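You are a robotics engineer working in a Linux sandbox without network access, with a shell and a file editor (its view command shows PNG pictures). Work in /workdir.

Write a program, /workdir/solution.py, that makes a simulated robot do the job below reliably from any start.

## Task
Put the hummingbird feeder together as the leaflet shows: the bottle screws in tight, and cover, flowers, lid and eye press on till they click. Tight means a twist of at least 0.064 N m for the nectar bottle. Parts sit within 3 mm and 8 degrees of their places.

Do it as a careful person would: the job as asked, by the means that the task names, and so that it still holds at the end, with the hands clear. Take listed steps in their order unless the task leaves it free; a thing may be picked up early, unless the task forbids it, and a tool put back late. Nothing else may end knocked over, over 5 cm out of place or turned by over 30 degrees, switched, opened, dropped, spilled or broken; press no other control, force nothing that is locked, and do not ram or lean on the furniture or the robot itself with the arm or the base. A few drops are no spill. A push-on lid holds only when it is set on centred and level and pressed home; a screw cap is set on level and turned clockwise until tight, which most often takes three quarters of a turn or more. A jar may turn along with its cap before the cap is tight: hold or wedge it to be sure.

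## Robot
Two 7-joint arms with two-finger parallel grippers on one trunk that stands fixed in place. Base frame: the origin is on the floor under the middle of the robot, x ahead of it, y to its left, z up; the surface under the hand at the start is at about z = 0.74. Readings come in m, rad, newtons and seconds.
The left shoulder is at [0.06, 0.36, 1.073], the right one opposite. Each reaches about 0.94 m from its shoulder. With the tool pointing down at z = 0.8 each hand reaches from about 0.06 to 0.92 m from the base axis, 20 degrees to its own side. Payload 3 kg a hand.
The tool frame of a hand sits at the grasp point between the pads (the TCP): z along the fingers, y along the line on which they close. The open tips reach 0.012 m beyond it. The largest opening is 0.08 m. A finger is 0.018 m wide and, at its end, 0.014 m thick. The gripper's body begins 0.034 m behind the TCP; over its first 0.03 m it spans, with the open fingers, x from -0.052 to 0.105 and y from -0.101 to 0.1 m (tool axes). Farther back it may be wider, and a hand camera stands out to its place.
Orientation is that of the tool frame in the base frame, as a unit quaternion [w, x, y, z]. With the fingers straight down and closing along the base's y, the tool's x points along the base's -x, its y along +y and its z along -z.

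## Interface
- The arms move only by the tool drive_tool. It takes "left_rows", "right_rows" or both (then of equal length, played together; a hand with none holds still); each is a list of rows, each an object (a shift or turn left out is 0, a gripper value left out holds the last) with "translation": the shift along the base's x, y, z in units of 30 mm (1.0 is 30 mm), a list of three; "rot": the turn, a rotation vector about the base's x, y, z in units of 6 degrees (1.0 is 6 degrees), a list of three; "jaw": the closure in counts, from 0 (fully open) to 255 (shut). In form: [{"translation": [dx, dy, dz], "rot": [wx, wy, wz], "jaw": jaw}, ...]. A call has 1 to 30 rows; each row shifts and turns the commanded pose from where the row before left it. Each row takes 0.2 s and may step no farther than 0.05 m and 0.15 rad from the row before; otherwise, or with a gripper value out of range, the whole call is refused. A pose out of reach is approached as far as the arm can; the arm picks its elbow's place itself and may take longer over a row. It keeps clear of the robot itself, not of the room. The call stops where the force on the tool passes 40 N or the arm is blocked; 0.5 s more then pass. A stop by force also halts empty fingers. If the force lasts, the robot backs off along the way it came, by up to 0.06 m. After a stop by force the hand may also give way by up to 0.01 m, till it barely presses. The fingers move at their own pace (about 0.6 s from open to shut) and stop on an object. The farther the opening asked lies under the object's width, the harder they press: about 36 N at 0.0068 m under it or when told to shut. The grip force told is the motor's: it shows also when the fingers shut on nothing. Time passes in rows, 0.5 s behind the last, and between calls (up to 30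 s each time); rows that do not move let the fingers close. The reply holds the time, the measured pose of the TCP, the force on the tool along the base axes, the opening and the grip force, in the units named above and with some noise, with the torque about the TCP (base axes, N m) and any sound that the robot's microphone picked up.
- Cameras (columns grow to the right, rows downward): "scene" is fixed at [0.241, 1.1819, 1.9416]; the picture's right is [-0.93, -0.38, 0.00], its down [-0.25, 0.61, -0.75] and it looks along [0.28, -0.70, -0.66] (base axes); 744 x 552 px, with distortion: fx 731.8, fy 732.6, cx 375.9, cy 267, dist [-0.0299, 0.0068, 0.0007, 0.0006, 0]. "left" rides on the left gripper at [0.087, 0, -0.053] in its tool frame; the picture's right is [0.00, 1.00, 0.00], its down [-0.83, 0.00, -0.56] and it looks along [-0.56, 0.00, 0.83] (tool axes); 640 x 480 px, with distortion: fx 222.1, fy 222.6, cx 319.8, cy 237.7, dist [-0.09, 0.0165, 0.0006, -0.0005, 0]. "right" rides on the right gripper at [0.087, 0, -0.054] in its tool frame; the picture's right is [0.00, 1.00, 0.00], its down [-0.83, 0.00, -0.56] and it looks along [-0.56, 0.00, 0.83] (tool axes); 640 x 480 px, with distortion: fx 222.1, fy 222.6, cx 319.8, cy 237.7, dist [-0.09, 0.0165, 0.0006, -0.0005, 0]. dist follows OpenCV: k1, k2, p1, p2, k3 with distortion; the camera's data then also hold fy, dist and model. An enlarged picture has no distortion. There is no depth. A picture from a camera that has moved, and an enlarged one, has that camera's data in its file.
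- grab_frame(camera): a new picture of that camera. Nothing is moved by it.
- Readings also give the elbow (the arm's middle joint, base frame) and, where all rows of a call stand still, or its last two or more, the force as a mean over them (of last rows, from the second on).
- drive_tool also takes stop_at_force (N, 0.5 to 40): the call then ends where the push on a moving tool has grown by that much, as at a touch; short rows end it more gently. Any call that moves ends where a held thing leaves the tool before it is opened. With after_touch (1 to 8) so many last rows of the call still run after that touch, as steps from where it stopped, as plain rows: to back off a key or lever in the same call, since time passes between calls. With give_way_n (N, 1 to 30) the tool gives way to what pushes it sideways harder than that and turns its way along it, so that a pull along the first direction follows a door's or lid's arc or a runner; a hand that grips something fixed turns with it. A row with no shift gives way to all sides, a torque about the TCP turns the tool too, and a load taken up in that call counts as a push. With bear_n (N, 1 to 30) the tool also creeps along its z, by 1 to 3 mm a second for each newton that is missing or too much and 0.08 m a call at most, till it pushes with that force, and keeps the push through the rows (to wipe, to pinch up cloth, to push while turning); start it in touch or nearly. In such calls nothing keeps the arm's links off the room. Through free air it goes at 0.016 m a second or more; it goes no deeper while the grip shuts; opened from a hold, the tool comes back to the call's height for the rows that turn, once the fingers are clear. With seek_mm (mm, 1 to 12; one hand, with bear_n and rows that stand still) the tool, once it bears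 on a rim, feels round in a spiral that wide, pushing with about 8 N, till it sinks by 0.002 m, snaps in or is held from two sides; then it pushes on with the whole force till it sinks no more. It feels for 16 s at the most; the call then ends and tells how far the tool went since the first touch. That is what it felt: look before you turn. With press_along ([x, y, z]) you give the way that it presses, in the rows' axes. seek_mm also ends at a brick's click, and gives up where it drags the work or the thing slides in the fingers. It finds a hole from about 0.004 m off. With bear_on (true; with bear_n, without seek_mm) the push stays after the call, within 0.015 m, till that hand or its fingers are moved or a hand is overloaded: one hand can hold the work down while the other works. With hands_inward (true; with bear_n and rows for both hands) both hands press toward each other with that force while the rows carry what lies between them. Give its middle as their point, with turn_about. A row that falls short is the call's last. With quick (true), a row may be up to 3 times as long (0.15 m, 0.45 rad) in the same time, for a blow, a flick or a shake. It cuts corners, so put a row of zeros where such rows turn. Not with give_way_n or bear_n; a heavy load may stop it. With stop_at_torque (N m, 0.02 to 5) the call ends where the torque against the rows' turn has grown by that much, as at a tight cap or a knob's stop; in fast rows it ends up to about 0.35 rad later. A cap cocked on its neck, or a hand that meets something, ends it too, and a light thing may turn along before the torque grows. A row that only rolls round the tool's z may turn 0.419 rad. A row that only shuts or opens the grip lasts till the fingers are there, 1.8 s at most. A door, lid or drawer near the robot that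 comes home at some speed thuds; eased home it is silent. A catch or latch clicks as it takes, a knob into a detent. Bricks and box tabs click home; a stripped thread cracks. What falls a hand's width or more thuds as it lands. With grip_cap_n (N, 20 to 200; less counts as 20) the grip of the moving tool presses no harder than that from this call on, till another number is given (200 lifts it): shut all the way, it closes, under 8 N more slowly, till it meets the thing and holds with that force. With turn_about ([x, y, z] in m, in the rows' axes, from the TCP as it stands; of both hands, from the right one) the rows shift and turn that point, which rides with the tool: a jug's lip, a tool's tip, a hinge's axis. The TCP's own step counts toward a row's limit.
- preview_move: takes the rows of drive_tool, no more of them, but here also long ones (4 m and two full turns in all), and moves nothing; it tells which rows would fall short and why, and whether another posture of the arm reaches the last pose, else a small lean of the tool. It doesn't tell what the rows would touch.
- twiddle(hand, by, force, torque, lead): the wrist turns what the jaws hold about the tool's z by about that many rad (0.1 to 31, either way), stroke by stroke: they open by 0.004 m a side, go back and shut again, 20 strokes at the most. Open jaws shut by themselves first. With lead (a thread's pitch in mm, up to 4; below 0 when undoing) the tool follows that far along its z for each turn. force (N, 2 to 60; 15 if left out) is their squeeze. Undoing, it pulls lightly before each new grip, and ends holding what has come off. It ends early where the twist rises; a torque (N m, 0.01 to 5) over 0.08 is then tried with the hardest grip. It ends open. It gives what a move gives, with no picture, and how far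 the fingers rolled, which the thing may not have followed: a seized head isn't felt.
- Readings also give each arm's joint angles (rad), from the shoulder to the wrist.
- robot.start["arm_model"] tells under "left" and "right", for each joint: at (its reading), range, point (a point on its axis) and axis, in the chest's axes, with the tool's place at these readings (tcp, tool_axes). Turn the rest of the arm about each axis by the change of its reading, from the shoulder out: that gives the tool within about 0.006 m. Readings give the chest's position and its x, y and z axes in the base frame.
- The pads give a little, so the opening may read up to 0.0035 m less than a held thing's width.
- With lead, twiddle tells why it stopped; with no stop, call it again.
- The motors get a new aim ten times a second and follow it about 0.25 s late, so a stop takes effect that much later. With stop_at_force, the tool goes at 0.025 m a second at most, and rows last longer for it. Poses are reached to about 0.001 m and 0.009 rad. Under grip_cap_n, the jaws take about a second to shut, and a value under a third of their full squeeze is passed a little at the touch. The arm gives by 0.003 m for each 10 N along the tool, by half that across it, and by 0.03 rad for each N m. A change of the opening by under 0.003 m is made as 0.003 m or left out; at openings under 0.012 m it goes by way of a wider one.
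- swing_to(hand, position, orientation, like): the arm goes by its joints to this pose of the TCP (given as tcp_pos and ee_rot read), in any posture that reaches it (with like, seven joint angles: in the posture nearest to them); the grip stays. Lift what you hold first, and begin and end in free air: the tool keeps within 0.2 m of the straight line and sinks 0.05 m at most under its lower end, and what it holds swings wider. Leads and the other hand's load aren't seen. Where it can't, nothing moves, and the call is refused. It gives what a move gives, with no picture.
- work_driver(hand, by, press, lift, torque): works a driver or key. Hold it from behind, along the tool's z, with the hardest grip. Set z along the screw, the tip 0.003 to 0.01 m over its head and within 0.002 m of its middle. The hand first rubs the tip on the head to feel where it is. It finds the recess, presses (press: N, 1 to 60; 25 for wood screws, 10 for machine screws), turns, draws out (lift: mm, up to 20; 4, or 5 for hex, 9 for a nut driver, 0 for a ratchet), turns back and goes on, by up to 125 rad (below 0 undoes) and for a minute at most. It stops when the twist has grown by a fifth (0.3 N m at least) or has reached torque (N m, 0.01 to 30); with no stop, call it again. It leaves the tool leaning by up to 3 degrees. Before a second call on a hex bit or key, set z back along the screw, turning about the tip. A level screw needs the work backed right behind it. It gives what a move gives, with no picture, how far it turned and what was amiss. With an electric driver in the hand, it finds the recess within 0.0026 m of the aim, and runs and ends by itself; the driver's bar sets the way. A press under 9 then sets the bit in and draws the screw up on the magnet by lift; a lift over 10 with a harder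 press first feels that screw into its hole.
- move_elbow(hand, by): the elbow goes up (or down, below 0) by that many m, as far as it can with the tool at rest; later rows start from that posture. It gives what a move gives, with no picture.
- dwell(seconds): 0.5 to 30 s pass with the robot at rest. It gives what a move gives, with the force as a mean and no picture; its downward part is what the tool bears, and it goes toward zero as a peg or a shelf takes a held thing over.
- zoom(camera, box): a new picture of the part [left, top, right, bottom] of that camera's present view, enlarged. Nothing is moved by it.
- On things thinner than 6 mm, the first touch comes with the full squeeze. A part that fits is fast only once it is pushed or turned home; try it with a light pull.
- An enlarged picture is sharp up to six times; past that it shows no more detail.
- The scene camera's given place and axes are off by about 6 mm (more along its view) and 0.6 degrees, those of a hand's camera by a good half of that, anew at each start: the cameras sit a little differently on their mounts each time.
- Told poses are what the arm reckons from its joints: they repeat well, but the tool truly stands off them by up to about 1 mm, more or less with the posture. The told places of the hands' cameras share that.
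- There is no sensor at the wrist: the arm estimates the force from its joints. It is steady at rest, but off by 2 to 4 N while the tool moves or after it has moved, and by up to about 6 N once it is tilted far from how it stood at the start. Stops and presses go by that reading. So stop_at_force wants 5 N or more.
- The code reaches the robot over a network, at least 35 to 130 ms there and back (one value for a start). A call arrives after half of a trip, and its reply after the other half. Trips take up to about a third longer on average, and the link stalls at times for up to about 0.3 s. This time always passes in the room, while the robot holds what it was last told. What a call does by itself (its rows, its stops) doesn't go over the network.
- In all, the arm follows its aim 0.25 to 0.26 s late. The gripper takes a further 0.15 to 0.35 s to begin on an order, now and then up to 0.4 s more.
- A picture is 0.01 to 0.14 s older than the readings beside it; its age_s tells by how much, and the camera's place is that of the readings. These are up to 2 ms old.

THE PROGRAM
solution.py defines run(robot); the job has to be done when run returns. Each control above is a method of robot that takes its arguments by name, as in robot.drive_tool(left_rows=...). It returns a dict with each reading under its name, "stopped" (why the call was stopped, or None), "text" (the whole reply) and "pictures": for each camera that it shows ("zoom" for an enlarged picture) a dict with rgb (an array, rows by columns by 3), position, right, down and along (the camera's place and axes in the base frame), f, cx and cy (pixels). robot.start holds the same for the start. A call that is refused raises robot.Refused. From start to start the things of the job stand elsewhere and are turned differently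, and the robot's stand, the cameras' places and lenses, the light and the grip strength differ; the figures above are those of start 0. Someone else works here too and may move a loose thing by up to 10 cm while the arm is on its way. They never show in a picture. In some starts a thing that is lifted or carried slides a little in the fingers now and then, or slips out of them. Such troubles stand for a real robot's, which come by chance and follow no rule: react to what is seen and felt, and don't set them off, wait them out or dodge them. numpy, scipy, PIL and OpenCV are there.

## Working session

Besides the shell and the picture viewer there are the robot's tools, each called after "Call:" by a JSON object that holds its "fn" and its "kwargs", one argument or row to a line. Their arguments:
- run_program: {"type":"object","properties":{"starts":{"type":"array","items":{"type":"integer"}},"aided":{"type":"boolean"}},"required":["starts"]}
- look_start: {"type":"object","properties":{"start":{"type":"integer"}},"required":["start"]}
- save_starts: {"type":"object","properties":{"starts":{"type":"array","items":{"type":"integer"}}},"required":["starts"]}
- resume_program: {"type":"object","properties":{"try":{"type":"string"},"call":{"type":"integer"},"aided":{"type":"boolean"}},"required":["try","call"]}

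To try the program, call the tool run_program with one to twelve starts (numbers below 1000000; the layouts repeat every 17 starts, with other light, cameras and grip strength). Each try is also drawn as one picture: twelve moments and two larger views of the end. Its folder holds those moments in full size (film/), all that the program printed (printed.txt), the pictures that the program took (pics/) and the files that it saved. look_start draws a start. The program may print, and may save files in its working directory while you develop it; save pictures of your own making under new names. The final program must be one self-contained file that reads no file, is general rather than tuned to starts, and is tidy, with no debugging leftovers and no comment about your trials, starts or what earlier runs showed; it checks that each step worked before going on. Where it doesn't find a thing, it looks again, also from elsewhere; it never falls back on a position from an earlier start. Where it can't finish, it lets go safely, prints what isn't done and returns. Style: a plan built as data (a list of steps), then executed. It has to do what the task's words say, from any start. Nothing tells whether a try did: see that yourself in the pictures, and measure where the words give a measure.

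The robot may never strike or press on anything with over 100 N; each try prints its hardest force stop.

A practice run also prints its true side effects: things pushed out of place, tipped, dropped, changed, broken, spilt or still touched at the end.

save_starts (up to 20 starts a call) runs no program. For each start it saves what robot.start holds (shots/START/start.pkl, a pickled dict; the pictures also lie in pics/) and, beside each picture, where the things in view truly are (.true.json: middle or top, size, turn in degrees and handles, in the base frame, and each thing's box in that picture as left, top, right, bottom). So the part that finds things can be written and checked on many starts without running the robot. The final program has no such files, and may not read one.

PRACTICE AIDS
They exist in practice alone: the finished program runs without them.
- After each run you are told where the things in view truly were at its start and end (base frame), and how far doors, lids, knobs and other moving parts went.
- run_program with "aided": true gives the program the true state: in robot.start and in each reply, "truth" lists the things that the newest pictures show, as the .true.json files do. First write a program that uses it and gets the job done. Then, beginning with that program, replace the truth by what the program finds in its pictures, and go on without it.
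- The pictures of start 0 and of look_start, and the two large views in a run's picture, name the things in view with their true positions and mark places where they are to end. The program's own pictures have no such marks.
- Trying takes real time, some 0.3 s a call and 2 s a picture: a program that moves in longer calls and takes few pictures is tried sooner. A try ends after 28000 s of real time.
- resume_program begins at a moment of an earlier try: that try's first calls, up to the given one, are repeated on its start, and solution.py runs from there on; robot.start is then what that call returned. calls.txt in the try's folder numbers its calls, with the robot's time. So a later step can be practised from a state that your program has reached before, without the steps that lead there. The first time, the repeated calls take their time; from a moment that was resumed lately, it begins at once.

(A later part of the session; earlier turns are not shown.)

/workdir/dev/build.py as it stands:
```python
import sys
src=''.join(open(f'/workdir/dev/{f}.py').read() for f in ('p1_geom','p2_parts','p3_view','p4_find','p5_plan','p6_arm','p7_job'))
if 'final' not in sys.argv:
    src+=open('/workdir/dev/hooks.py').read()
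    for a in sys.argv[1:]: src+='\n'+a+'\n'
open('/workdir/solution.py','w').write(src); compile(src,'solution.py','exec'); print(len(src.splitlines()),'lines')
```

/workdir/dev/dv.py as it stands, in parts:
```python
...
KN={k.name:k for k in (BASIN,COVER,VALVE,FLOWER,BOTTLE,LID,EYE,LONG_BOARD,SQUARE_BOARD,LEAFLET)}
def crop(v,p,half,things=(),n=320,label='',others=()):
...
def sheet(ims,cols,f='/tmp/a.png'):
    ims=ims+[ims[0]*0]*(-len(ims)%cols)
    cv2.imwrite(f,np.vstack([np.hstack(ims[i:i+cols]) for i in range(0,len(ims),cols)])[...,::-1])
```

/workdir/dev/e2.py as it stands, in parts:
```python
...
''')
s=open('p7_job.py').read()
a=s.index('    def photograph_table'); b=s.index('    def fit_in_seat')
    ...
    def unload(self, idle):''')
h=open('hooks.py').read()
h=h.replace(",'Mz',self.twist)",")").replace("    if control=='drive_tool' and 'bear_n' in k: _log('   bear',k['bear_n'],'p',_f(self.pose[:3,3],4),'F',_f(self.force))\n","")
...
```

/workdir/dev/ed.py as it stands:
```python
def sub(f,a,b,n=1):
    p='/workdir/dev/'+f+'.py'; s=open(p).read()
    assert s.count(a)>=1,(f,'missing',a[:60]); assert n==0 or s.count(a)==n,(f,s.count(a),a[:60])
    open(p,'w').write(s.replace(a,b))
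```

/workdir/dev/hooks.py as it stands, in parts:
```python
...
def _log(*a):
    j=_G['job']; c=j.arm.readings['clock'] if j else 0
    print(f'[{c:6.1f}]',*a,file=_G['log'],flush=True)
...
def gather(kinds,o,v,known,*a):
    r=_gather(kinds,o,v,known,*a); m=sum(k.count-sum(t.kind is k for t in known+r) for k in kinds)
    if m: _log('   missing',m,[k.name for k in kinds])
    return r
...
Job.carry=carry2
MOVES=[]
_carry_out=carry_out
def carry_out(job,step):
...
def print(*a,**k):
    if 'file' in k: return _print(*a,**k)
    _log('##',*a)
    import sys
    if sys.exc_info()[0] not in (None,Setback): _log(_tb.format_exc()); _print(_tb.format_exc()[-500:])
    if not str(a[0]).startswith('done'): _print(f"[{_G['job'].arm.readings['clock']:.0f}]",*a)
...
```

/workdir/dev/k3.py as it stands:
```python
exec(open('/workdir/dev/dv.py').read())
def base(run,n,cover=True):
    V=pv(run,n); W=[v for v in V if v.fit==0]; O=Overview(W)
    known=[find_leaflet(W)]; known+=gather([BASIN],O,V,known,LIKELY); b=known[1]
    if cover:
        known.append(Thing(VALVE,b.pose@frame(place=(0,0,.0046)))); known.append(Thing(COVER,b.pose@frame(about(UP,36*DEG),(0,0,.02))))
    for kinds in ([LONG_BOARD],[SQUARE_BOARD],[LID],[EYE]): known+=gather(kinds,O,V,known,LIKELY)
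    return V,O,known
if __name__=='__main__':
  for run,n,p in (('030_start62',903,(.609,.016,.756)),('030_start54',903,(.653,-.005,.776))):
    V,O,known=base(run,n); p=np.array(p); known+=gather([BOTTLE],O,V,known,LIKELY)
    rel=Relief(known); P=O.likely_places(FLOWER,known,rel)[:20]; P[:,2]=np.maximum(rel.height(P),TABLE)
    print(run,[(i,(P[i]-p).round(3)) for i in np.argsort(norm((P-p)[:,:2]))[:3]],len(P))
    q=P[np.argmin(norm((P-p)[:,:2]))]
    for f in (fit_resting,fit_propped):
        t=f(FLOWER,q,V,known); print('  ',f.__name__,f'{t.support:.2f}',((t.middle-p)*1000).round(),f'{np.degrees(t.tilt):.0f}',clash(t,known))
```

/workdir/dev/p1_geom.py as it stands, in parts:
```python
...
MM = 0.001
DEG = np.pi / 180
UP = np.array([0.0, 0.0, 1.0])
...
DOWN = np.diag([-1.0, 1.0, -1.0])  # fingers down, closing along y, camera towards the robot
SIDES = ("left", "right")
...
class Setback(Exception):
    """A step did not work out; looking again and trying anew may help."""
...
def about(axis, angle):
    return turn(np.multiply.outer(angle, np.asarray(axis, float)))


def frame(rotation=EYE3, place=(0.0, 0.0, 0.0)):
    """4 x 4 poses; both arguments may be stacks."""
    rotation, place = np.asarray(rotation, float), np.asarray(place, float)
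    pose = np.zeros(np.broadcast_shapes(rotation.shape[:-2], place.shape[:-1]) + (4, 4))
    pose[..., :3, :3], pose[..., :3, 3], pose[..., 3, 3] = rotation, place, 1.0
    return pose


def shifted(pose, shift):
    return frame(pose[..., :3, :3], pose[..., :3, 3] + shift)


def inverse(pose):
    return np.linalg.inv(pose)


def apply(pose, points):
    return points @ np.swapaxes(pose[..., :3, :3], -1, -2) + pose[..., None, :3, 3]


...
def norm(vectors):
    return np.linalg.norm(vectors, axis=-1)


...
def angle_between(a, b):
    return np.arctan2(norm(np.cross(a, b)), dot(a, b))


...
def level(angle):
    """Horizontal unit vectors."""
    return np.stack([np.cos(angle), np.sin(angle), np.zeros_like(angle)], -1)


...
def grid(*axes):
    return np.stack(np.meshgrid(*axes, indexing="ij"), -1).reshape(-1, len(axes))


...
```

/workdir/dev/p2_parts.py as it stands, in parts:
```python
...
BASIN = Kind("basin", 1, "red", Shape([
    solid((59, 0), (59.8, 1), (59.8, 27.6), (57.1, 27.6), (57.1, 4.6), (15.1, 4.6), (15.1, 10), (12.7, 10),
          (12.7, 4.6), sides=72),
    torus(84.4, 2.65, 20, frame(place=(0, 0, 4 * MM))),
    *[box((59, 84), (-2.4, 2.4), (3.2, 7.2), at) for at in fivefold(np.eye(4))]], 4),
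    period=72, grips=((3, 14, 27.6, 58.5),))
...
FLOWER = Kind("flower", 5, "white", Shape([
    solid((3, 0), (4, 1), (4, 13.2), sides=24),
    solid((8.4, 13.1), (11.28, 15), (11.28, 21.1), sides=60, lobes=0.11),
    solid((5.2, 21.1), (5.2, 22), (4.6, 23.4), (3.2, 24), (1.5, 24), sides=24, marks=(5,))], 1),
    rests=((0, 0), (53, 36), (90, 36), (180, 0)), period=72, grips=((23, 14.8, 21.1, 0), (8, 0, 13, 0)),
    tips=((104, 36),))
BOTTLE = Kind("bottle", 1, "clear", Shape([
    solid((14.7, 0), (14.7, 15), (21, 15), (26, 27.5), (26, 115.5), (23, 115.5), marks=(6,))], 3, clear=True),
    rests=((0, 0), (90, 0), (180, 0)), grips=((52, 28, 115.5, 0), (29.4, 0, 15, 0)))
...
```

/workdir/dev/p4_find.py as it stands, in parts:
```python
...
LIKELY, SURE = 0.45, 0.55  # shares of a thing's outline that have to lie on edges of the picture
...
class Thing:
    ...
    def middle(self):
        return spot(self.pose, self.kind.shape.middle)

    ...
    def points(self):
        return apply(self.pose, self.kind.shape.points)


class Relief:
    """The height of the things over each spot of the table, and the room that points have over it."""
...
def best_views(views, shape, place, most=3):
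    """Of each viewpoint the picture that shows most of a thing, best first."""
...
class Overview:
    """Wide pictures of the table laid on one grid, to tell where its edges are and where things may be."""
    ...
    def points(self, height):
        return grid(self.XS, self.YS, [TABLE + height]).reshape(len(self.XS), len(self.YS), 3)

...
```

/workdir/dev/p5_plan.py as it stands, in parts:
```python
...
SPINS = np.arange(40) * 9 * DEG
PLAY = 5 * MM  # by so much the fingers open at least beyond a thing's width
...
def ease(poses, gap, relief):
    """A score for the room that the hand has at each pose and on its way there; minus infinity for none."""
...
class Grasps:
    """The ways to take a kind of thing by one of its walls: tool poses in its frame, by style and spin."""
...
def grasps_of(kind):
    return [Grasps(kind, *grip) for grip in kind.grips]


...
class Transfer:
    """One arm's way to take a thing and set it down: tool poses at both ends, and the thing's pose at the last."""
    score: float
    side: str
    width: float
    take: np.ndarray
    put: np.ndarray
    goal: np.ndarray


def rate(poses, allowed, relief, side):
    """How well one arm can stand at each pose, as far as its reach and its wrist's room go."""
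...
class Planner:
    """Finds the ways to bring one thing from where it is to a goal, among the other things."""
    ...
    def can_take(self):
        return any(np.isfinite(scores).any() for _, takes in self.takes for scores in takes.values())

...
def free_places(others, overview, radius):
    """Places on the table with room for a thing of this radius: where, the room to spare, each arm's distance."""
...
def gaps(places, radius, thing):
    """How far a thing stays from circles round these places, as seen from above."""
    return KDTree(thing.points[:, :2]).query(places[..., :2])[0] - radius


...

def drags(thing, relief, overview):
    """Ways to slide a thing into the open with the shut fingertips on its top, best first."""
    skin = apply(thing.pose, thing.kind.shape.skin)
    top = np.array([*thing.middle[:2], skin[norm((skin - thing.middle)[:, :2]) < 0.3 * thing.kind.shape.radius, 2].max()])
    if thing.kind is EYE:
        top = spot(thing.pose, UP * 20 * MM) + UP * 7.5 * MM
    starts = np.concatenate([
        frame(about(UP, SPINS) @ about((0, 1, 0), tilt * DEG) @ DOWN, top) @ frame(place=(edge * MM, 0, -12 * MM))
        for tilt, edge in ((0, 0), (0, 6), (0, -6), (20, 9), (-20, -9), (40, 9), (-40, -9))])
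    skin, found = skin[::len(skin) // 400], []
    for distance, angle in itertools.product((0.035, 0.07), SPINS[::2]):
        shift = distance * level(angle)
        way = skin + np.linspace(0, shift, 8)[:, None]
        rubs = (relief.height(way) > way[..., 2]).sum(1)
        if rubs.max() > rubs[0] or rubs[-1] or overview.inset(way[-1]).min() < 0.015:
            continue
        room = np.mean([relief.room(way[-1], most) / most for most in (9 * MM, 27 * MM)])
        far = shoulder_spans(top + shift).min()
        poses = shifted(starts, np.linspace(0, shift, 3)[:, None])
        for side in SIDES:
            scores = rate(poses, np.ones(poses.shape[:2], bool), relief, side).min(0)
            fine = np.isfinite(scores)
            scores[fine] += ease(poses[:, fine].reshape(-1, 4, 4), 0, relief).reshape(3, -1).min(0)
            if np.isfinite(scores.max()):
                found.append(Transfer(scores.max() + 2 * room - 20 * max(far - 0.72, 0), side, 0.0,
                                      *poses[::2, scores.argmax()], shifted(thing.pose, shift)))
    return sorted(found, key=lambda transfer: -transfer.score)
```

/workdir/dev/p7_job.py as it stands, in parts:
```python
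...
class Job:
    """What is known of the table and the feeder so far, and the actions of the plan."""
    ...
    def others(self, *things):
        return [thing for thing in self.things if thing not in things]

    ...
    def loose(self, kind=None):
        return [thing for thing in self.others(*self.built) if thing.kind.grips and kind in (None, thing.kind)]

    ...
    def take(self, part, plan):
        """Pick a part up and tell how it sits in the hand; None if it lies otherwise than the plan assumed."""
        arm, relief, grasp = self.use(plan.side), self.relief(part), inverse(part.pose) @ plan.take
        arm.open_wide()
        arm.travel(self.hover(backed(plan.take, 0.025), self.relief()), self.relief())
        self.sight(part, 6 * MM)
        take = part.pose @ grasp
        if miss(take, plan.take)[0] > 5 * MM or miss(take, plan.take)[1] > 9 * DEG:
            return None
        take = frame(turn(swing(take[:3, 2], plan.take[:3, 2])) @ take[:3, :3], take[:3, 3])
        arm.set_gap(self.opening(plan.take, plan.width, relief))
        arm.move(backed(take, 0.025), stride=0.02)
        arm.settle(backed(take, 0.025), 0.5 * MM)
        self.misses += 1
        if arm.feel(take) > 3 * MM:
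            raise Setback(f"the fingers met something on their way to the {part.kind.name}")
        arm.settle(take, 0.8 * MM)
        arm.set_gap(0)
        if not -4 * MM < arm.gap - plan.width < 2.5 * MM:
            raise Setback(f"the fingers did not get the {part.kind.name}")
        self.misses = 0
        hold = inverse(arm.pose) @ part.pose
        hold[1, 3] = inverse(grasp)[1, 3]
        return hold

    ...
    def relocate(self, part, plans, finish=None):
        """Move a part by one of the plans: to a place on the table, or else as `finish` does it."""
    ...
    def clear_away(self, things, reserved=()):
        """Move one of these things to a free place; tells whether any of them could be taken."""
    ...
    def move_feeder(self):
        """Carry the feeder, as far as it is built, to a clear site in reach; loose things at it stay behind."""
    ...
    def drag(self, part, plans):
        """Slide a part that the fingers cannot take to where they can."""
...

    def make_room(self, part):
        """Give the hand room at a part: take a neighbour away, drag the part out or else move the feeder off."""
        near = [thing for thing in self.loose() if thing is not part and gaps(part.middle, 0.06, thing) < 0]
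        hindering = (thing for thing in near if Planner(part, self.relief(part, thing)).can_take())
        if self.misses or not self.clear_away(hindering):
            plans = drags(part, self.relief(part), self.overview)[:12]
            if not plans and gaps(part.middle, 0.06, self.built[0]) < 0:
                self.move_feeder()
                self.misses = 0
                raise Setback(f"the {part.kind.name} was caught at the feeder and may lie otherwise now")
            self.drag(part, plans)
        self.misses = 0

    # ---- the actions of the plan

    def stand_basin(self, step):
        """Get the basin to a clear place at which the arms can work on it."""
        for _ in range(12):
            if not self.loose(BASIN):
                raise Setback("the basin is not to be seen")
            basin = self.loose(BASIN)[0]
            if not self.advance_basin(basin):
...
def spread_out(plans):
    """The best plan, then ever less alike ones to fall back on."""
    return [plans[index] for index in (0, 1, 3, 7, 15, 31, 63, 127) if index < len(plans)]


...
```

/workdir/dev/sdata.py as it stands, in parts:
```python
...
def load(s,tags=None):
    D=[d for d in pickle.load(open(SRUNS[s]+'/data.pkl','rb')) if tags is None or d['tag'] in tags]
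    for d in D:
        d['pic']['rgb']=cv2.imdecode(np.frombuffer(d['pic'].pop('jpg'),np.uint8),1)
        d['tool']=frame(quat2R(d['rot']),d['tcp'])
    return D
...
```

```bash
cd /workdir; ./lg 033_start82 780 1140 210 | grep -v "feel short\|settle\|truth" | head -44; echo; ./lg 033_start83 125 175 220 | head -20; cat > /tmp/b6.py <<'E'
__name__='x'
exec(open('/workdir/dev/k3.py').read())
n=int(sorted(glob.glob(f'/workdir/runs/033_start82/v9*.pkl'))[-1][-7:-4]); print(n)
ims=[]
for k in (n-4,n):
    V,O,known=base('033_start82',k); b=known[1].middle
    ims+=[crop(v,b,.11,[],n=420) for v in best_views(V,BASIN.shape,b)][:2]
sheet(ims,4)
E
python /tmp/b6.py
```

```text
[ 787.0]    #59 held sup=0.77 d=(0.4 -0.1 -0.3) rot=(0.4 -0.3 1.0)
[ 787.0]    #60 locate cover n=13 sup=0.79 d=(0.1 0.2 -0.1) at=(0.6257 0.0414 0.7765) tilt=0.5 yaw=-26
[ 794.4]    ! drive_tool right the force on the tool changed by as much as w heard None p (0.5841 0.0344 0.7919) F (-0.6 -0.2 2.2) gap 0.0226
[ 802.8]    #61 locate cover n=13 sup=0.65 d=(-0.3 0.1 -0.1) at=(0.6256 0.0416 0.7765) tilt=0.1 yaw=-26
[ 809.3]    ! drive_tool right  heard snap p (0.5844 0.0345 0.7989) F (-0.7 -2.5 11.0) gap 0.0
[ 810.0]    push 9N/1@99.7 11N/3@98.9 2N/1@99.1 clicked True
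[ 810.7]    #62 locate cover n=13 sup=0.70 d=(-0.3 0.4 0.1) at=(0.6253 0.0419 0.7766) tilt=0.3 yaw=-26
[ 810.7]    #63 locate flower n=9 sup=0.89 d=(0.2 -0.3 -0.3) at=(0.5832 0.0341 0.7748) tilt=0.4 yaw=-169
[ 810.7] ## done: press flower 4 into the cover
[ 819.6] take feeder at (0.625 0.042 0.777) tilt 0 left score 9.9 tilts (18 18) w=0.042 goal (0.585 0.080 0.760) 0
[ 824.1]    #64 locate feeder n=1 sup=0.76 d=(-0.0 -0.3 -0.1) at=(0.6254 0.0416 0.7764) tilt=0.2 yaw=-26
[ 824.1]    #65 locate feeder n=64 sup=0.76 d=(-0.0 -0.3 -0.1) at=(0.6254 0.0416 0.7765) tilt=0.2 yaw=-26
[ 835.2]    hold (-12.0 -0.0 30.1) gap 0.0415
[ 843.7]    ! drive_tool left the force on the tool changed by as much as w heard None p (0.5848 0.0826 0.7928) F (1.3 1.3 -2.5) gap 0.0417
[ 847.9]    #66 locate feeder n=1 sup=0.77 d=(-0.5 0.2 -0.3) at=(0.5845 0.0805 0.7766) tilt=0.3 yaw=-107
[ 847.9]    #67 locate feeder n=64 sup=0.77 d=(-0.4 0.1 0.0) at=(0.5845 0.0805 0.7766) tilt=0.3 yaw=-107
[ 847.9] ## setback: the flower was caught at the feeder and may lie otherwise now
[ 855.6] survey
[ 895.0]   found [('basin', '(0.584 0.080)', 0, 0.77), ('flower', '(0.569 0.040)', 0, 0.86), ('flower', '(0.618 0.053)', 0, 0.83), ('flower', '(0.620 0.104)', 0, 0.92), ('flower', '(0.573 0.122)', 0, 0.68), ('f
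[ 895.0] ## setback: no arm reaches the flower
[ 895.0] survey
[ 965.8]   found [('basin', '(0.584 0.080)', 0, 0.77), ('flower', '(0.572 0.039)', 0, 0.86), ('flower', '(0.620 0.056)', 0, 0.83), ('flower', '(0.618 0.106)', 0, 0.92), ('flower', '(0.570 0.121)', 0, 0.68), ('f
[ 999.8] take feeder at (0.584 0.080 0.777) tilt 0 right score 10.0 tilts (0 0) w=0.042 goal (0.585 0.140 0.760) 0
[1005.2]    #68 locate feeder n=1 sup=0.77 d=(0.4 0.3 0.1) at=(0.5848 0.0805 0.7767) tilt=0.3 yaw=-107
[1005.2]    #69 locate feeder n=64 sup=0.77 d=(0.4 0.3 0.1) at=(0.5848 0.0805 0.7767) tilt=0.3 yaw=-107
[1016.1]    hold (0.1 0.0 29.4) gap 0.0415
[1025.3]    #70 locate feeder n=1 sup=0.83 d=(-0.5 0.5 -0.2) at=(0.5853 0.1404 0.7767) tilt=0.4 yaw=-106
[1025.3]    #71 locate feeder n=64 sup=0.83 d=(-0.4 0.5 0.1) at=(0.5853 0.1404 0.7767) tilt=0.4 yaw=-106
[1025.3] ## setback: the flower was caught at the feeder and may lie otherwise now
[1033.1] survey
[1082.4]   found [('basin', '(0.585 0.140)', 0, 0.77), ('flower', '(0.573 0.099)', 0, 0.86), ('flower', '(0.621 0.116)', 0, 0.83), ('flower', '(0.619 0.167)', 0, 0.92), ('flower', '(0.571 0.181)', 0, 0.68), ('f
[1103.5] take feeder at (0.585 0.140 0.777) tilt 0 right score 10.0 tilts (0 0) w=0.042 goal (0.655 0.015 0.760) 0
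[1109.3]    #72 locate feeder n=1 sup=0.77 d=(-0.2 0.2 -0.0) at=(0.5852 0.1404 0.7765) tilt=0.4 yaw=-106
[1109.3]    #73 locate feeder n=64 sup=0.77 d=(-0.2 0.1 -0.0) at=(0.5852 0.1404 0.7765) tilt=0.4 yaw=-106
[1122.9]    hold (-0.3 0.0 28.9) gap 0.0415
[1132.2]    #74 locate feeder n=1 sup=0.82 d=(-0.4 0.5 -0.2) at=(0.6550 0.0160 0.7766) tilt=0.4 yaw=-125
[1132.2]    #75 locate feeder n=64 sup=0.81 d=(-0.4 0.4 0.1) at=(0.6550 0.0160 0.7766) tilt=0.4 yaw=-125
[1132.2] ## setback: the flower was caught at the feeder and may lie otherwise now

[ 132.7] take flower at (0.611 -0.028 0.751) tilt 0 right score 8.8 tilts (-0 -0) w=0.023 goal (0.591 0.121 0.763) 0
[ 137.4]    #16 locate flower n=1 sup=0.82 d=(0.2 -0.7 -0.7) at=(0.6113 -0.0291 0.7513) tilt=0.1 yaw=30
[ 137.4]    #17 locate flower n=58 sup=0.82 d=(12.2 -0.7 -11.6) at=(0.6113 -0.0291 0.7513) tilt=0.1 yaw=30
[ 143.1]    settle left (-0.4 -0.6 0.8) 0.34
[ 144.9]    feel short=1.5 (-0.9 0.4 -1.1) F (-0.5 -0.6 0.6)
[ 146.8]    hold (0.5 0.0 27.3) gap 0.0226
[ 151.4]    ! out of reach (0.63 1.37 0.19 0.47 -0.20 1.31 -1.67)
[ 157.6]    feel short=0.9 (0.4 -0.7 0.4) F (-0.8 -0.7 0.2)
[ 162.1] ## setback: the right arm was stopped on its way
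[ 165.0] survey
910
```

View /tmp/a.png

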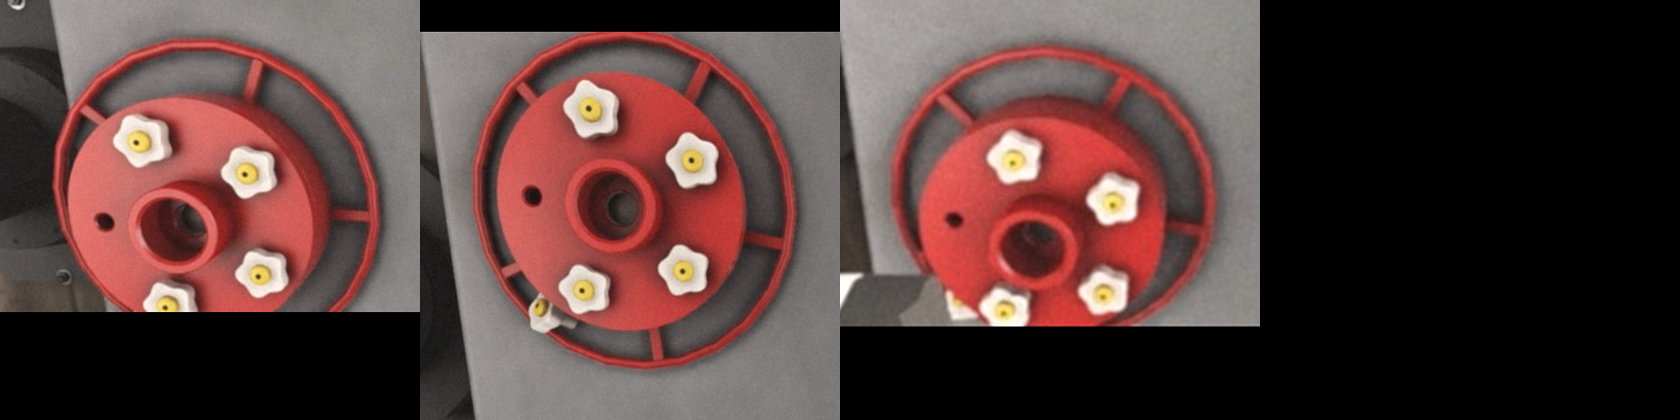

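```bash
cd /workdir; ./lg 033_start83 95 225 220 | grep -v "feel short\|settle\|truth\|locate flower" | head -30; grep -h -B1 -A0 "stopped on its way" runs/0[23][0-9]*/log.txt | cut -c1-150 | grep -v "^--" | tail -12; grep -n "^def thinned" -A6 dev/p1_geom.py; grep -n "^def grid" -A4 dev/p1_geom.py;  grep -n "^def frame" -A10 dev/p1_geom.py
```

```text
[  96.2]    hold (-6.6 -0.0 29.4) gap 0.0414
[ 100.4]    #11 held sup=0.76 d=(-0.0 -0.2 -0.1) rot=(-0.0 0.1 -0.1)
[ 100.4]    #12 locate basin n=13 sup=0.70 d=(0.3 0.1 0.1) at=(0.6342 0.1209 0.7539) tilt=0.0 yaw=143
[ 106.9]    ! drive_tool left the force on the tool changed by as much as w heard None p (0.6352 0.1233 0.7931) F (0.4 0.3 1.0) gap 0.0414
[ 114.5]    #13 locate basin n=13 sup=0.67 d=(-0.7 0.2 0.0) at=(0.6334 0.1211 0.7538) tilt=0.0 yaw=143
[ 121.0]    ! drive_tool left  heard snap p (0.6340 0.1208 0.8068) F (-6.3 3.2 19.2) gap 0.0303
[ 121.8]    push 11N/5@8.0 15N/5@7.9 19N/7@6.8 4N/1@6.8 clicked True
[ 122.5]    #14 locate basin n=13 sup=0.67 d=(0.6 -0.9 -0.1) at=(0.6340 0.1202 0.7537) tilt=0.1 yaw=142
[ 122.5]    #15 locate cover n=9 sup=0.71 d=(0.1 0.4 1.4) at=(0.6340 0.1205 0.7778) tilt=0.4 yaw=179
[ 122.5] ## done: press the cover onto the basin
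[ 132.7] take flower at (0.611 -0.028 0.751) tilt 0 right score 8.8 tilts (-0 -0) w=0.023 goal (0.591 0.121 0.763) 0
[ 146.8]    hold (0.5 0.0 27.3) gap 0.0226
[ 151.4]    ! out of reach (0.63 1.37 0.19 0.47 -0.20 1.31 -1.67)
[ 162.1] ## setback: the right arm was stopped on its way
[ 165.0] survey
[ 216.9]   found [('basin', '(0.634 0.119)', 0, 0.74), ('flower', '(0.562 -0.176)', 0, 0.91), ('flower', '(0.689 -0.280)', 0, 0.87), ('flower', '(0.857 0.052)', 0, 0.86), ('flower', '(0.576 -0.271)', 0, 0.84), ('flower',
[  94.7]    ! drive_tool left the held thing left the tool; the commanded p heard None p (0.7114 0.0809 0.8254) F (1.0 0.7 1.4) gap 0.0
[  94.7] ## setback: the left arm was stopped on its way
[ 803.5]    ! drive_tool left the held thing left the tool; the commanded p heard None p (0.5773 0.1257 0.8176) F (1.0 1.1 0.5) gap 0.0
[ 803.5] ## setback: the left arm was stopped on its way
[ 298.9]    ! drive_tool right the held thing left the tool; the commanded p heard None p (0.6553 -0.1291 0.8268) F (-1.6 1.5 -1.3) gap 0.0
[ 298.9] ## setback: the right arm was stopped on its way
[ 577.2]    ! drive_tool right the held thing left the tool; the commanded p heard None p (0.5607 0.1180 0.8186) F (-0.6 2.3 -1.7) gap 0.0
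[ 577.2] ## setback: the right arm was stopped on its way
[ 665.3]    ! drive_tool left the held thing left the tool; the commanded p heard None p (0.7374 0.4525 0.8271) F (-1.6 1.0 1.0) gap 0.0
[ 665.3] ## setback: the left arm was stopped on its way
[ 157.6]    feel short=0.9 (0.4 -0.7 0.4) F (-0.8 -0.7 0.2)
[ 162.1] ## setback: the right arm was stopped on its way
104:def thinned(points, spacing):
105-    """One of the points from each cube of this size."""
106-    return points[np.unique(np.floor(points / spacing).astype(int) @ [1, 2 ** 12, 2 ** 24], return_index=True)[1]]
107-
108-
109-# ---------------------------------------------------------------- shapes
110-
94:def grid(*axes):
95-    return np.stack(np.meshgrid(*axes, indexing="ij"), -1).reshape(-1, len(axes))
96-
97-
98-def ball(radius, count=80):
36:def frame(rotation=EYE3, place=(0.0, 0.0, 0.0)):
37-    """4 x 4 poses; both arguments may be stacks."""
38-    rotation, place = np.asarray(rotation, float), np.asarray(place, float)
39-    pose = np.zeros(np.broadcast_shapes(rotation.shape[:-2], place.shape[:-1]) + (4, 4))
40-    pose[..., :3, :3], pose[..., :3, 3], pose[..., 3, 3] = rotation, place, 1.0
41-    return pose
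42-
43-
44-def shifted(pose, shift):
45-    return frame(pose[..., :3, :3], pose[..., :3, 3] + shift)
46-
```

```bash
cd /workdir; ./lg 033_start83 216 260 160 | grep  "take\|done\|reach\|joints" | head; grep -h "out of reach" runs/0[23][0-9]*/log.txt runs/033*/log.txt | wc -l;  grep -c "out of reach" runs/03[23]*/log.txt; grep -h -A1 "out of reach" runs/03[23]*/log.txt | cut -c1-140 | head -20
```

```text
[ 238.2] take flower at (0.612 -0.029 0.752) tilt 0 right score 8.8 tilts (-0 -0) w=0.023 goal (0.591 0.120 0.763) 0
5
runs/032_start70/log.txt:0
runs/032_start71/log.txt:0
runs/032_start72/log.txt:0
runs/032_start74/log.txt:0
runs/032_start77/log.txt:0
runs/032_start79/log.txt:0
runs/033_start80/log.txt:0
runs/033_start81/log.txt:0
runs/033_start82/log.txt:0
runs/033_start83/log.txt:1
[ 151.4]    ! out of reach (0.63 1.37 0.19 0.47 -0.20 1.31 -1.67)
[ 157.6]    feel short=0.9 (0.4 -0.7 0.4) F (-0.8 -0.7 0.2)
```

```bash
cd /workdir/dev; cat > /tmp/e.py <<'E'
from ed import sub
sub('p5_plan','''    return [Grasps(kind, *grip) for grip in kind.grips]
''','''    return [grasps for grasps in (Grasps(kind, *grip) for grip in kind.grips) if len(grasps.poses)]
''')
sub('p5_plan','''    """One arm's way to take a thing and set it down: tool poses at both ends, and the thing's pose at the last."""
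''','''    """One arm's way to take a thing and set it down: tool poses at both ends, and the thing's pose at the last.

    The fingers may shut on it to `give` under its `width`.
    """
''')
sub('p5_plan','''    goal: np.ndarray

''','''    goal: np.ndarray
    give: float = 4 * MM

''')
sub('p5_plan','''def drags(''','''def pinches(thing, others, overview):
    """Transfers into the open for a thing that is pinched across its outline, however it lies; best first."""
    relief, skin, found = Relief(others), apply(thing.pose, thing.kind.shape.skin), []
    places, spare, spans = free_places(others, overview, thing.kind.shape.radius)
    scores = np.minimum(spare / 0.06, 1) - 10 * np.maximum(spans.min(1) - 0.7, 0) - 3 * norm(places - thing.middle)
    shift = places[scores.argmax()] - [*thing.middle[:2], skin[:, 2].min()]
    tilt, across, along = grid((-40, -20, 0, 20, 40), (-6, -3, 0, 3, 6), (3, 6, 9)).T
    pads = frame(place=-MM * np.stack([across, 0 * across, along], 1))
    for spin in SPINS:
        closing = level(spin + 90 * DEG)
        extent = skin @ closing
        ends = np.array([skin[side > side.max() - MM].mean(0) for side in (extent, -extent)])
        width, skew = np.ptp(extent), angle_between(ends[0] - ends[1], closing)
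        if width > 0.07 or skew > 35 * DEG:
            continue
        takes = frame(about(UP, spin) @ about((0, 1, 0), tilt * DEG) @ DOWN, ends.mean(0)) @ pads
        x, _, z = np.moveaxis(apply(inverse(takes), ends), -1, 0)
        inset, puts = np.minimum(9 * MM - np.abs(x), 12 * MM - z).min(1), shifted(takes, shift)
        room = ease(takes, width + PLAY, relief) + ease(puts, width + PLAY, relief) + inset / (4 * MM) - 3 * skew
        for side in SIDES:
            scores = room + rate(takes, inset > MM, relief, side) + rate(puts, inset > MM, relief, side)
            if np.isfinite(scores.max()):
                found.append(Transfer(scores.max(), side, width, takes[scores.argmax()], puts[scores.argmax()],
                                      shifted(thing.pose, shift), give=0.75 * width))
    return sorted(found, key=lambda transfer: -transfer.score)


def drags(''')
sub('p7_job','if not -4 * MM < arm.gap - plan.width < 2.5 * MM:','if not -plan.give < arm.gap - plan.width < 2.5 * MM:')
s=open('p7_job.py').read()
a=s.index('    def make_room'); b=s.index('    # ---- the actions')
s=s[:a]+'''    def make_room(self, part):
        """Give the hand room at a part: take a neighbour away, drag or pinch the part out, or move the feeder off."""
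        near = [thing for thing in self.loose() if thing is not part and gaps(part.middle, 0.06, thing) < 0]
        if not self.misses and self.clear_away(thing for thing in near
                                               if Planner(part, self.relief(part, thing)).can_take()):
            return
        sliding = drags(part, self.relief(part), self.overview)[:12]
        pinching = [] if sliding and self.misses < 4 else pinches(part, self.others(part), self.overview)
        if pinching and self.misses < 6:
            self.relocate(part, spread_out(pinching))
        elif sliding:
            self.drag(part, sliding)
        elif gaps(part.middle, 0.06, self.built[0]) < 0:
            self.move_feeder()
            raise Setback(f"the {part.kind.name} was caught at the feeder and may lie otherwise now")
        else:
            self.misses = 0
            raise Setback(f"the fingers have no room at the {part.kind.name}")
        self.misses = 0

'''+s[b:]
open('p7_job.py','w').write(s)
s=open('hooks.py').read()
s=s.replace("MOVES=[]\n",'''PINCH=[0]
_advance=Job.advance
def advance(self,step,parts):
    near=[p for p in parts if norm((p.middle-self.built[0].middle)[:2])<.09 and p.middle[2]<.765]
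    if PINCH[0] and near:
        PINCH[0]-=1; P=pinches(near[0],self.others(near[0]),self.overview); _log('   DEV PINCH',len(P))
        if P: return self.relocate(near[0],spread_out(P))
    return _advance(self,step,parts)
Job.advance=advance
MOVES=[]
''')
open('hooks.py','w').write(s)
E
PYTHONPATH=. python /tmp/e.py; cat > /tmp/b7.py <<'E'
__name__='x'
exec(open('/workdir/dev/k3.py').read())
def show(T,O):
    f=[t for t in T if t.kind is FLOWER and t.middle[2]<.765][0]; t0=time.time()
    P=pinches(f,[t for t in T if t is not f],O); print(f.middle.round(3),round(np.degrees(f.tilt)),len(P),f'{time.time()-t0:.1f}s')
    for p in P[:3]: print('  ',p.side,round(p.score,1),round(p.width,4),((p.take[:3,3]-f.middle)*1000).round(),p.take[:3,2].round(2),p.goal[:3,3].round(3))
K,lo,hi=pickle.load(open('/tmp/w69.pkl','rb')); T=[Thing(KN[n],p) for n,p in K]
O=Overview.__new__(Overview); O.low,O.high=lo,hi
show(T,O)
for n in (906,908,910):
    V,O,known=base('033_start82',n); known+=gather([BOTTLE],O,V,known,LIKELY); known+=gather([FLOWER],O,V,known,LIKELY)
    try: show(known,O)
    except IndexError: print(n,'not found',len(known))
E
python /tmp/b7.py
```

```text
[0.741 0.137 0.752] 89 8 0.5s
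   left 7.3 0.0259 [ 9.  5. 10.] [ 0.  0. -1.] [0.74  0.242 0.751]
   left 7.2 0.0259 [ 9.  5. 10.] [ 0.  0. -1.] [0.74  0.242 0.751]
   left 7.2 0.0249 [ 2. -0. 12.] [ 0.  0. -1.] [0.74  0.242 0.751]
[0.558 0.027 0.751] 90 5 0.5s
   left 7.7 0.0245 [ -3. -12.  11.] [ 0.  0. -1.] [ 0.563 -0.068  0.751]
   left 7.7 0.0249 [ -4. -11.  12.] [ 0.  0. -1.] [ 0.563 -0.068  0.751]
   right 7.6 0.0245 [ -3. -12.  11.] [ 0.  0. -1.] [ 0.563 -0.068  0.751]
[0.549 0.079 0.75 ] 47 0 0.5s
[0.569 0.04  0.751] 46 0 0.4s
```

```bash
cd /workdir/dev; cat > /tmp/e.py <<'E'
from ed import sub
sub('p5_plan','''    for spin in SPINS:
        closing = level(spin + 90 * DEG)
        extent = skin @ closing
        ends = np.array([skin[side > side.max() - MM].mean(0) for side in (extent, -extent)])
        width, skew = np.ptp(extent), angle_between(ends[0] - ends[1], closing)
        if width > 0.07 or skew > 35 * DEG:
''','''    for spin, points in itertools.product(SPINS, (skin, skin[skin[:, 2] > thing.middle[2] - MM])):
        closing = level(spin + 90 * DEG)
        extent = points @ closing
        ends = np.array([points[side > side.max() - MM].mean(0) for side in (extent, -extent)])
        width, skew = np.ptp(extent), angle_between(ends[0] - ends[1], closing)
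        if width > 0.07 or skew > 45 * DEG:
''')
sub('p5_plan','''        inset, puts = np.minimum(9 * MM - np.abs(x), 12 * MM - z).min(1), shifted(takes, shift)
        room = ease(takes, width + PLAY, relief) + ease(puts, width + PLAY, relief) + inset / (4 * MM) - 3 * skew
''','''        inset, puts = np.minimum(9 * MM - np.abs(x), 12 * MM - z).min(1), shifted(takes, shift)
        width = 2 * np.abs((skin - ends.mean(0)) @ closing).max()
        room = ease(takes, width + PLAY, relief) + ease(puts, width + PLAY, relief) + inset / (4 * MM) - 3 * skew
''')
sub('p5_plan','''        width, skew = np.ptp(extent), angle_between(ends[0] - ends[1], closing)
''','''        width, skew = 2 * np.abs((skin - ends.mean(0)) @ closing).max(), angle_between(ends[0] - ends[1], closing)
''')
sub('p5_plan','''        width = 2 * np.abs((skin - ends.mean(0)) @ closing).max()
        room''','''        room''')
E
PYTHONPATH=. python /tmp/e.py; python /tmp/b7.py
```

```text
[0.741 0.137 0.752] 89 16 1.1s
   left 7.6 0.026 [ 9.  5. 10.] [ 0.  0. -1.] [0.74  0.242 0.751]
   left 7.6 0.026 [ 9.  5. 10.] [ 0.  0. -1.] [0.74  0.242 0.751]
   left 7.3 0.0255 [ 7.  3. 11.] [ 0.  0. -1.] [0.74  0.242 0.751]
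[0.558 0.027 0.751] 90 10 1.5s
   left 7.7 0.0245 [ -3. -12.  11.] [ 0.  0. -1.] [ 0.563 -0.068  0.751]
   left 7.7 0.0245 [ -3. -12.  11.] [ 0.  0. -1.] [ 0.563 -0.068  0.751]
   left 7.7 0.0249 [ -4. -11.  12.] [ 0.  0. -1.] [ 0.563 -0.068  0.751]
[0.549 0.079 0.75 ] 47 0 1.2s
[0.569 0.04  0.751] 46 3 1.0s
   left 6.1 0.0294 [-7. -5. 10.] [ 0.  0. -1.] [ 0.577 -0.066  0.742]
   right 5.9 0.0294 [-7. -5. 10.] [ 0.  0. -1.] [ 0.577 -0.066  0.742]
   left 4.7 0.0294 [-7. -5. 10.] [ 0.  0. -1.] [ 0.577 -0.066  0.742]
```

```bash
cd /workdir/dev; python build.py 'MOVES+=[9,10]' 'WEDGE.update(flower=7,eye=1)' 'PINCH[0]=4'
```

```text
2236 lines
```

Call:
{"fn": "run_program", "kwargs": {
  "starts": [82,84,85,86],
  "aided": true
}}

```text
start 82: the program ran to its end; ended at 1907 s after 1223 calls; force stops 1, the hardest at 69 N; side effects: none; picture: runs/034_start82/film.png
truly, at the start (base frame, m): feeder basin middle [0.687, -0.024, 0.754], turned 8.0 degrees; float valve middle [0.771, 0.19, 0.751], turned 117.0 degrees; feeder cover middle [0.788, 0.311, 0.757], turned 114.0 degrees; feeder flower middle [0.565, -0.408, 0.752], turned -100.0 degrees; feeder flower middle [0.707, -0.393, 0.752], turned 14.0 degrees; feeder flower middle [0.593, 0.112, 0.752], turned -8.0 degrees; feeder flower middle [0.587, -0.205, 0.752], turned 32.0 degrees; feeder flower middle [0.55, -0.128, 0.752], turned -119.0 degrees; nectar bottle middle [0.86, -0.034, 0.766], turned -1.0 degrees; bottle lid middle [0.653, 0.288, 0.751], turned 57.0 degrees; hanging eye middle [0.773, -0.35, 0.747], turned 150.0 degrees; parts board middle [0.67, -0.255, 0.751], turned -90.0 degrees; parts board middle [0.82, -0.225, 0.751], turned -90.0 degrees
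truly, at the end (base frame, m): feeder basin middle [0.587, 0.005, 0.754], turned 35.0 degrees; float valve middle [0.587, 0.004, 0.755], turned 133.0 degrees; feeder cover middle [0.587, 0.005, 0.777], turned 107.0 degrees; feeder flower middle [0.622, 0.029, 0.775], turned 125.0 degrees; feeder flower middle [0.621, -0.021, 0.775], turned -92.0 degrees; feeder flower middle [0.575, 0.046, 0.775], turned 53.0 degrees; feeder flower middle [0.573, -0.036, 0.775], turned 53.0 degrees; feeder flower middle [0.544, 0.006, 0.775], turned -20.0 degrees; nectar bottle middle [0.587, 0.005, 0.836], turned 106.0 degrees; bottle lid middle [0.587, 0.005, 0.898], turned 38.0 degrees; hanging eye middle [0.587, 0.005, 0.925], turned -141.0 degrees; parts board middle [0.67, -0.255, 0.751], turned -90.0 degrees
[172] setback: dev wedge
[378] setback: dev wedge
[523] setback: the flower slipped out of the fingers
[597] setback: dev wedge
[694] setback: the flower slipped out of the fingers
[827] setback: the flower slipped out of the fingers
[1026] setback: the fingers met something on their way to the flower
[1121] setback: the flower is not where it was
[1251] setback: the feeder is not where it was
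[1368] setback: the feeder is not where it was
[1812] setback: the right arm was stopped on its way
MB 374 real 2151 cpu 588 sim 1907.0

start 84: the program ran to its end; ended at 2142 s after 1266 calls; force stops 0; side effects: none; picture: runs/034_start84/film.png
truly, at the start (base frame, m): feeder basin middle [0.666, 0.067, 0.754], turned -4.0 degrees; float valve middle [0.834, -0.001, 0.751], turned 158.0 degrees; feeder cover middle [0.781, 0.273, 0.757], turned 122.0 degrees; feeder flower middle [0.567, -0.059, 0.752], turned -36.0 degrees; feeder flower middle [0.546, -0.182, 0.75], turned -40.0 degrees; feeder flower middle [0.745, -0.158, 0.752], turned -168.0 degrees; feeder flower middle [0.555, -0.123, 0.752], turned -82.0 degrees; feeder flower middle [0.741, -0.285, 0.752], turned 170.0 degrees; nectar bottle middle [0.841, 0.085, 0.766], turned 160.0 degrees; bottle lid middle [0.643, 0.316, 0.751], turned 63.0 degrees; hanging eye middle [0.8, -0.209, 0.747], turned 96.0 degrees; parts board middle [0.67, -0.155, 0.751], turned -90.0 degrees; parts board middle [0.82, -0.125, 0.751], turned -90.0 degrees
truly, at the end (base frame, m): feeder basin middle [0.591, 0.255, 0.754], turned -53.0 degrees; float valve middle [0.591, 0.255, 0.755], turned 39.0 degrees; feeder cover middle [0.591, 0.255, 0.777], turned 20.0 degrees; feeder flower middle [0.617, 0.221, 0.775], turned -178.0 degrees; feeder flower middle [0.549, 0.267, 0.775], turned -34.0 degrees; feeder flower middle [0.589, 0.298, 0.775], turned -106.0 degrees; feeder flower middle [0.631, 0.27, 0.775], turned -105.0 degrees; feeder flower middle [0.566, 0.22, 0.775], turned -178.0 degrees; nectar bottle middle [0.591, 0.255, 0.836], turned -152.0 degrees; bottle lid middle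 [0.591, 0.255, 0.898], turned 37.0 degrees; hanging eye middle [0.609, 0.082, 0.768], turned 49.0 degrees
[143] setback: the flower is not where it was
[237] setback: dev wedge
[448] setback: dev wedge
[704] setback: dev wedge
[1213] setback: dev wedge
[1334] setback: the hanging eye is not where it was
[1500] setback: the hanging eye was caught at the feeder and may lie otherwise now
[1686] setback: no hanging eye is to be seen
[1896] setback: no hanging eye is to be seen
[2109] setback: no hanging eye is to be seen
[2109] NOT done: press the eye into the lid
MB 567 real 2661 cpu 974 sim 2141.7

start 85: the program ran to its end; ended at 1987 s after 1085 calls; force stops 0; side effects: feeder flower3 on the floor; picture: runs/034_start85/film.png
truly, at the start (base frame, m): feeder basin middle [0.74, 0.09, 0.754], turned -90.0 degrees; float valve middle [0.874, 0.33, 0.751], turned -119.0 degrees; feeder cover middle [0.736, 0.262, 0.757], turned -174.0 degrees; feeder flower middle [0.546, -0.083, 0.752], turned 72.0 degrees; feeder flower middle [0.769, -0.175, 0.752], turned 87.0 degrees; feeder flower middle [0.617, 0.002, 0.752], turned 42.0 degrees; feeder flower middle [0.869, -0.028, 0.752], turned 28.0 degrees; feeder flower middle [0.802, -0.207, 0.752], turned 61.0 degrees; nectar bottle middle [0.758, -0.346, 0.766], turned -48.0 degrees; bottle lid middle [0.57, 0.353, 0.751], turned 38.0 degrees; hanging eye middle [0.681, -0.05, 0.747], turned -111.0 degrees; parts board middle [0.651, -0.146, 0.751], turned -100.0 degrees; parts board middle [0.82, -0.125, 0.751], turned -90.0 degrees
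truly, at the end (base frame, m): feeder basin middle [0.593, 0.12, 0.754], turned -125.0 degrees; float valve middle [0.593, 0.12, 0.755], turned -38.0 degrees; feeder cover middle [0.593, 0.12, 0.777], turned 163.0 degrees; feeder flower middle [0.592, 0.163, 0.775], turned 109.0 degrees; feeder flower middle [0.568, 0.084, 0.775], turned 108.0 degrees; feeder flower middle [0.633, 0.134, 0.775], turned 110.0 degrees; feeder flower middle [0.552, 0.132, 0.775], turned 109.0 degrees; nectar bottle middle [0.758, -0.346, 0.766], turned -48.0 degrees; bottle lid middle [0.57, 0.353, 0.751], turned 38.0 degrees; hanging eye middle [0.681, -0.05, 0.747], turned -111.0 degrees
[188] setback: dev wedge
[392] setback: dev wedge
[579] setback: the fingers did not get the flower
[883] setback: no flower is to be seen
[1073] setback: no flower is to be seen
[1295] setback: no flower is to be seen
[1513] setback: no flower is to be seen
[1735] setback: no flower is to be seen
[1953] setback: no flower is to be seen
[1953] NOT done: press flower 5 into the cover
[1953] NOT done: screw the bottle in tight
[1953] NOT done: press the lid onto the bottle
[1953] NOT done: press the eye into the lid
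MB 535 real 3122 cpu 1700 sim 1987.0

start 86: the program ran to its end; ended at 1199 s after 793 calls; force stops 1, the hardest at 62 N; side effects: none; picture: runs/034_start86/film.png
truly, at the start (base frame, m): feeder basin middle [0.767, -0.004, 0.754], turned -89.0 degrees; float valve middle [0.608, 0.242, 0.751], turned -70.0 degrees; feeder cover middle [0.774, 0.233, 0.757], turned -5.0 degrees; feeder flower middle [0.757, -0.241, 0.752], turned -13.0 degrees; feeder flower middle [0.633, -0.025, 0.752], turned 101.0 degrees; feeder flower middle [0.626, -0.432, 0.75], turned 173.0 degrees; feeder flower middle [0.828, 0.128, 0.752], turned 137.0 degrees; feeder flower middle [0.555, -0.046, 0.752], turned 129.0 degrees; nectar bottle middle [0.855, -0.079, 0.766], turned 100.0 degrees; bottle lid middle [0.578, 0.093, 0.751], turned -34.0 degrees; hanging eye middle [0.859, -0.314, 0.747], turned -70.0 degrees; parts board middle [0.632, -0.278, 0.751], turned -91.0 degrees; parts board middle [0.893, -0.216, 0.751], turned -79.0 degrees
truly, at the end (base frame, m): feeder basin middle [0.596, -0.024, 0.754], turned -150.0 degrees; float valve middle [0.595, -0.025, 0.755], turned -149.0 degrees; feeder cover middle [0.596, -0.024, 0.777], turned -78.0 degrees; feeder flower middle [0.559, -0.046, 0.775], turned -60.0 degrees; feeder flower middle [0.613, 0.015, 0.775], turned 86.0 degrees; feeder flower middle [0.605, -0.066, 0.775], turned 83.0 degrees; feeder flower middle [0.639, -0.029, 0.775], turned -60.0 degrees; feeder flower middle [0.564, 0.005, 0.775], turned 13.0 degrees; nectar bottle middle [0.596, -0.024, 0.836], turned 68.0 degrees; bottle lid middle [0.596, -0.024, 0.898], turned -39.0 degrees; hanging eye middle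 [0.596, -0.024, 0.925], turned -45.0 degrees; parts board middle [0.632, -0.278, 0.751], turned -91.0 degrees
[205] setback: dev wedge
[389] setback: dev wedge
[604] setback: dev wedge
[1105] setback: the left arm was stopped on its way
MB 365 real 1358 cpu 309 sim 1199.5
```

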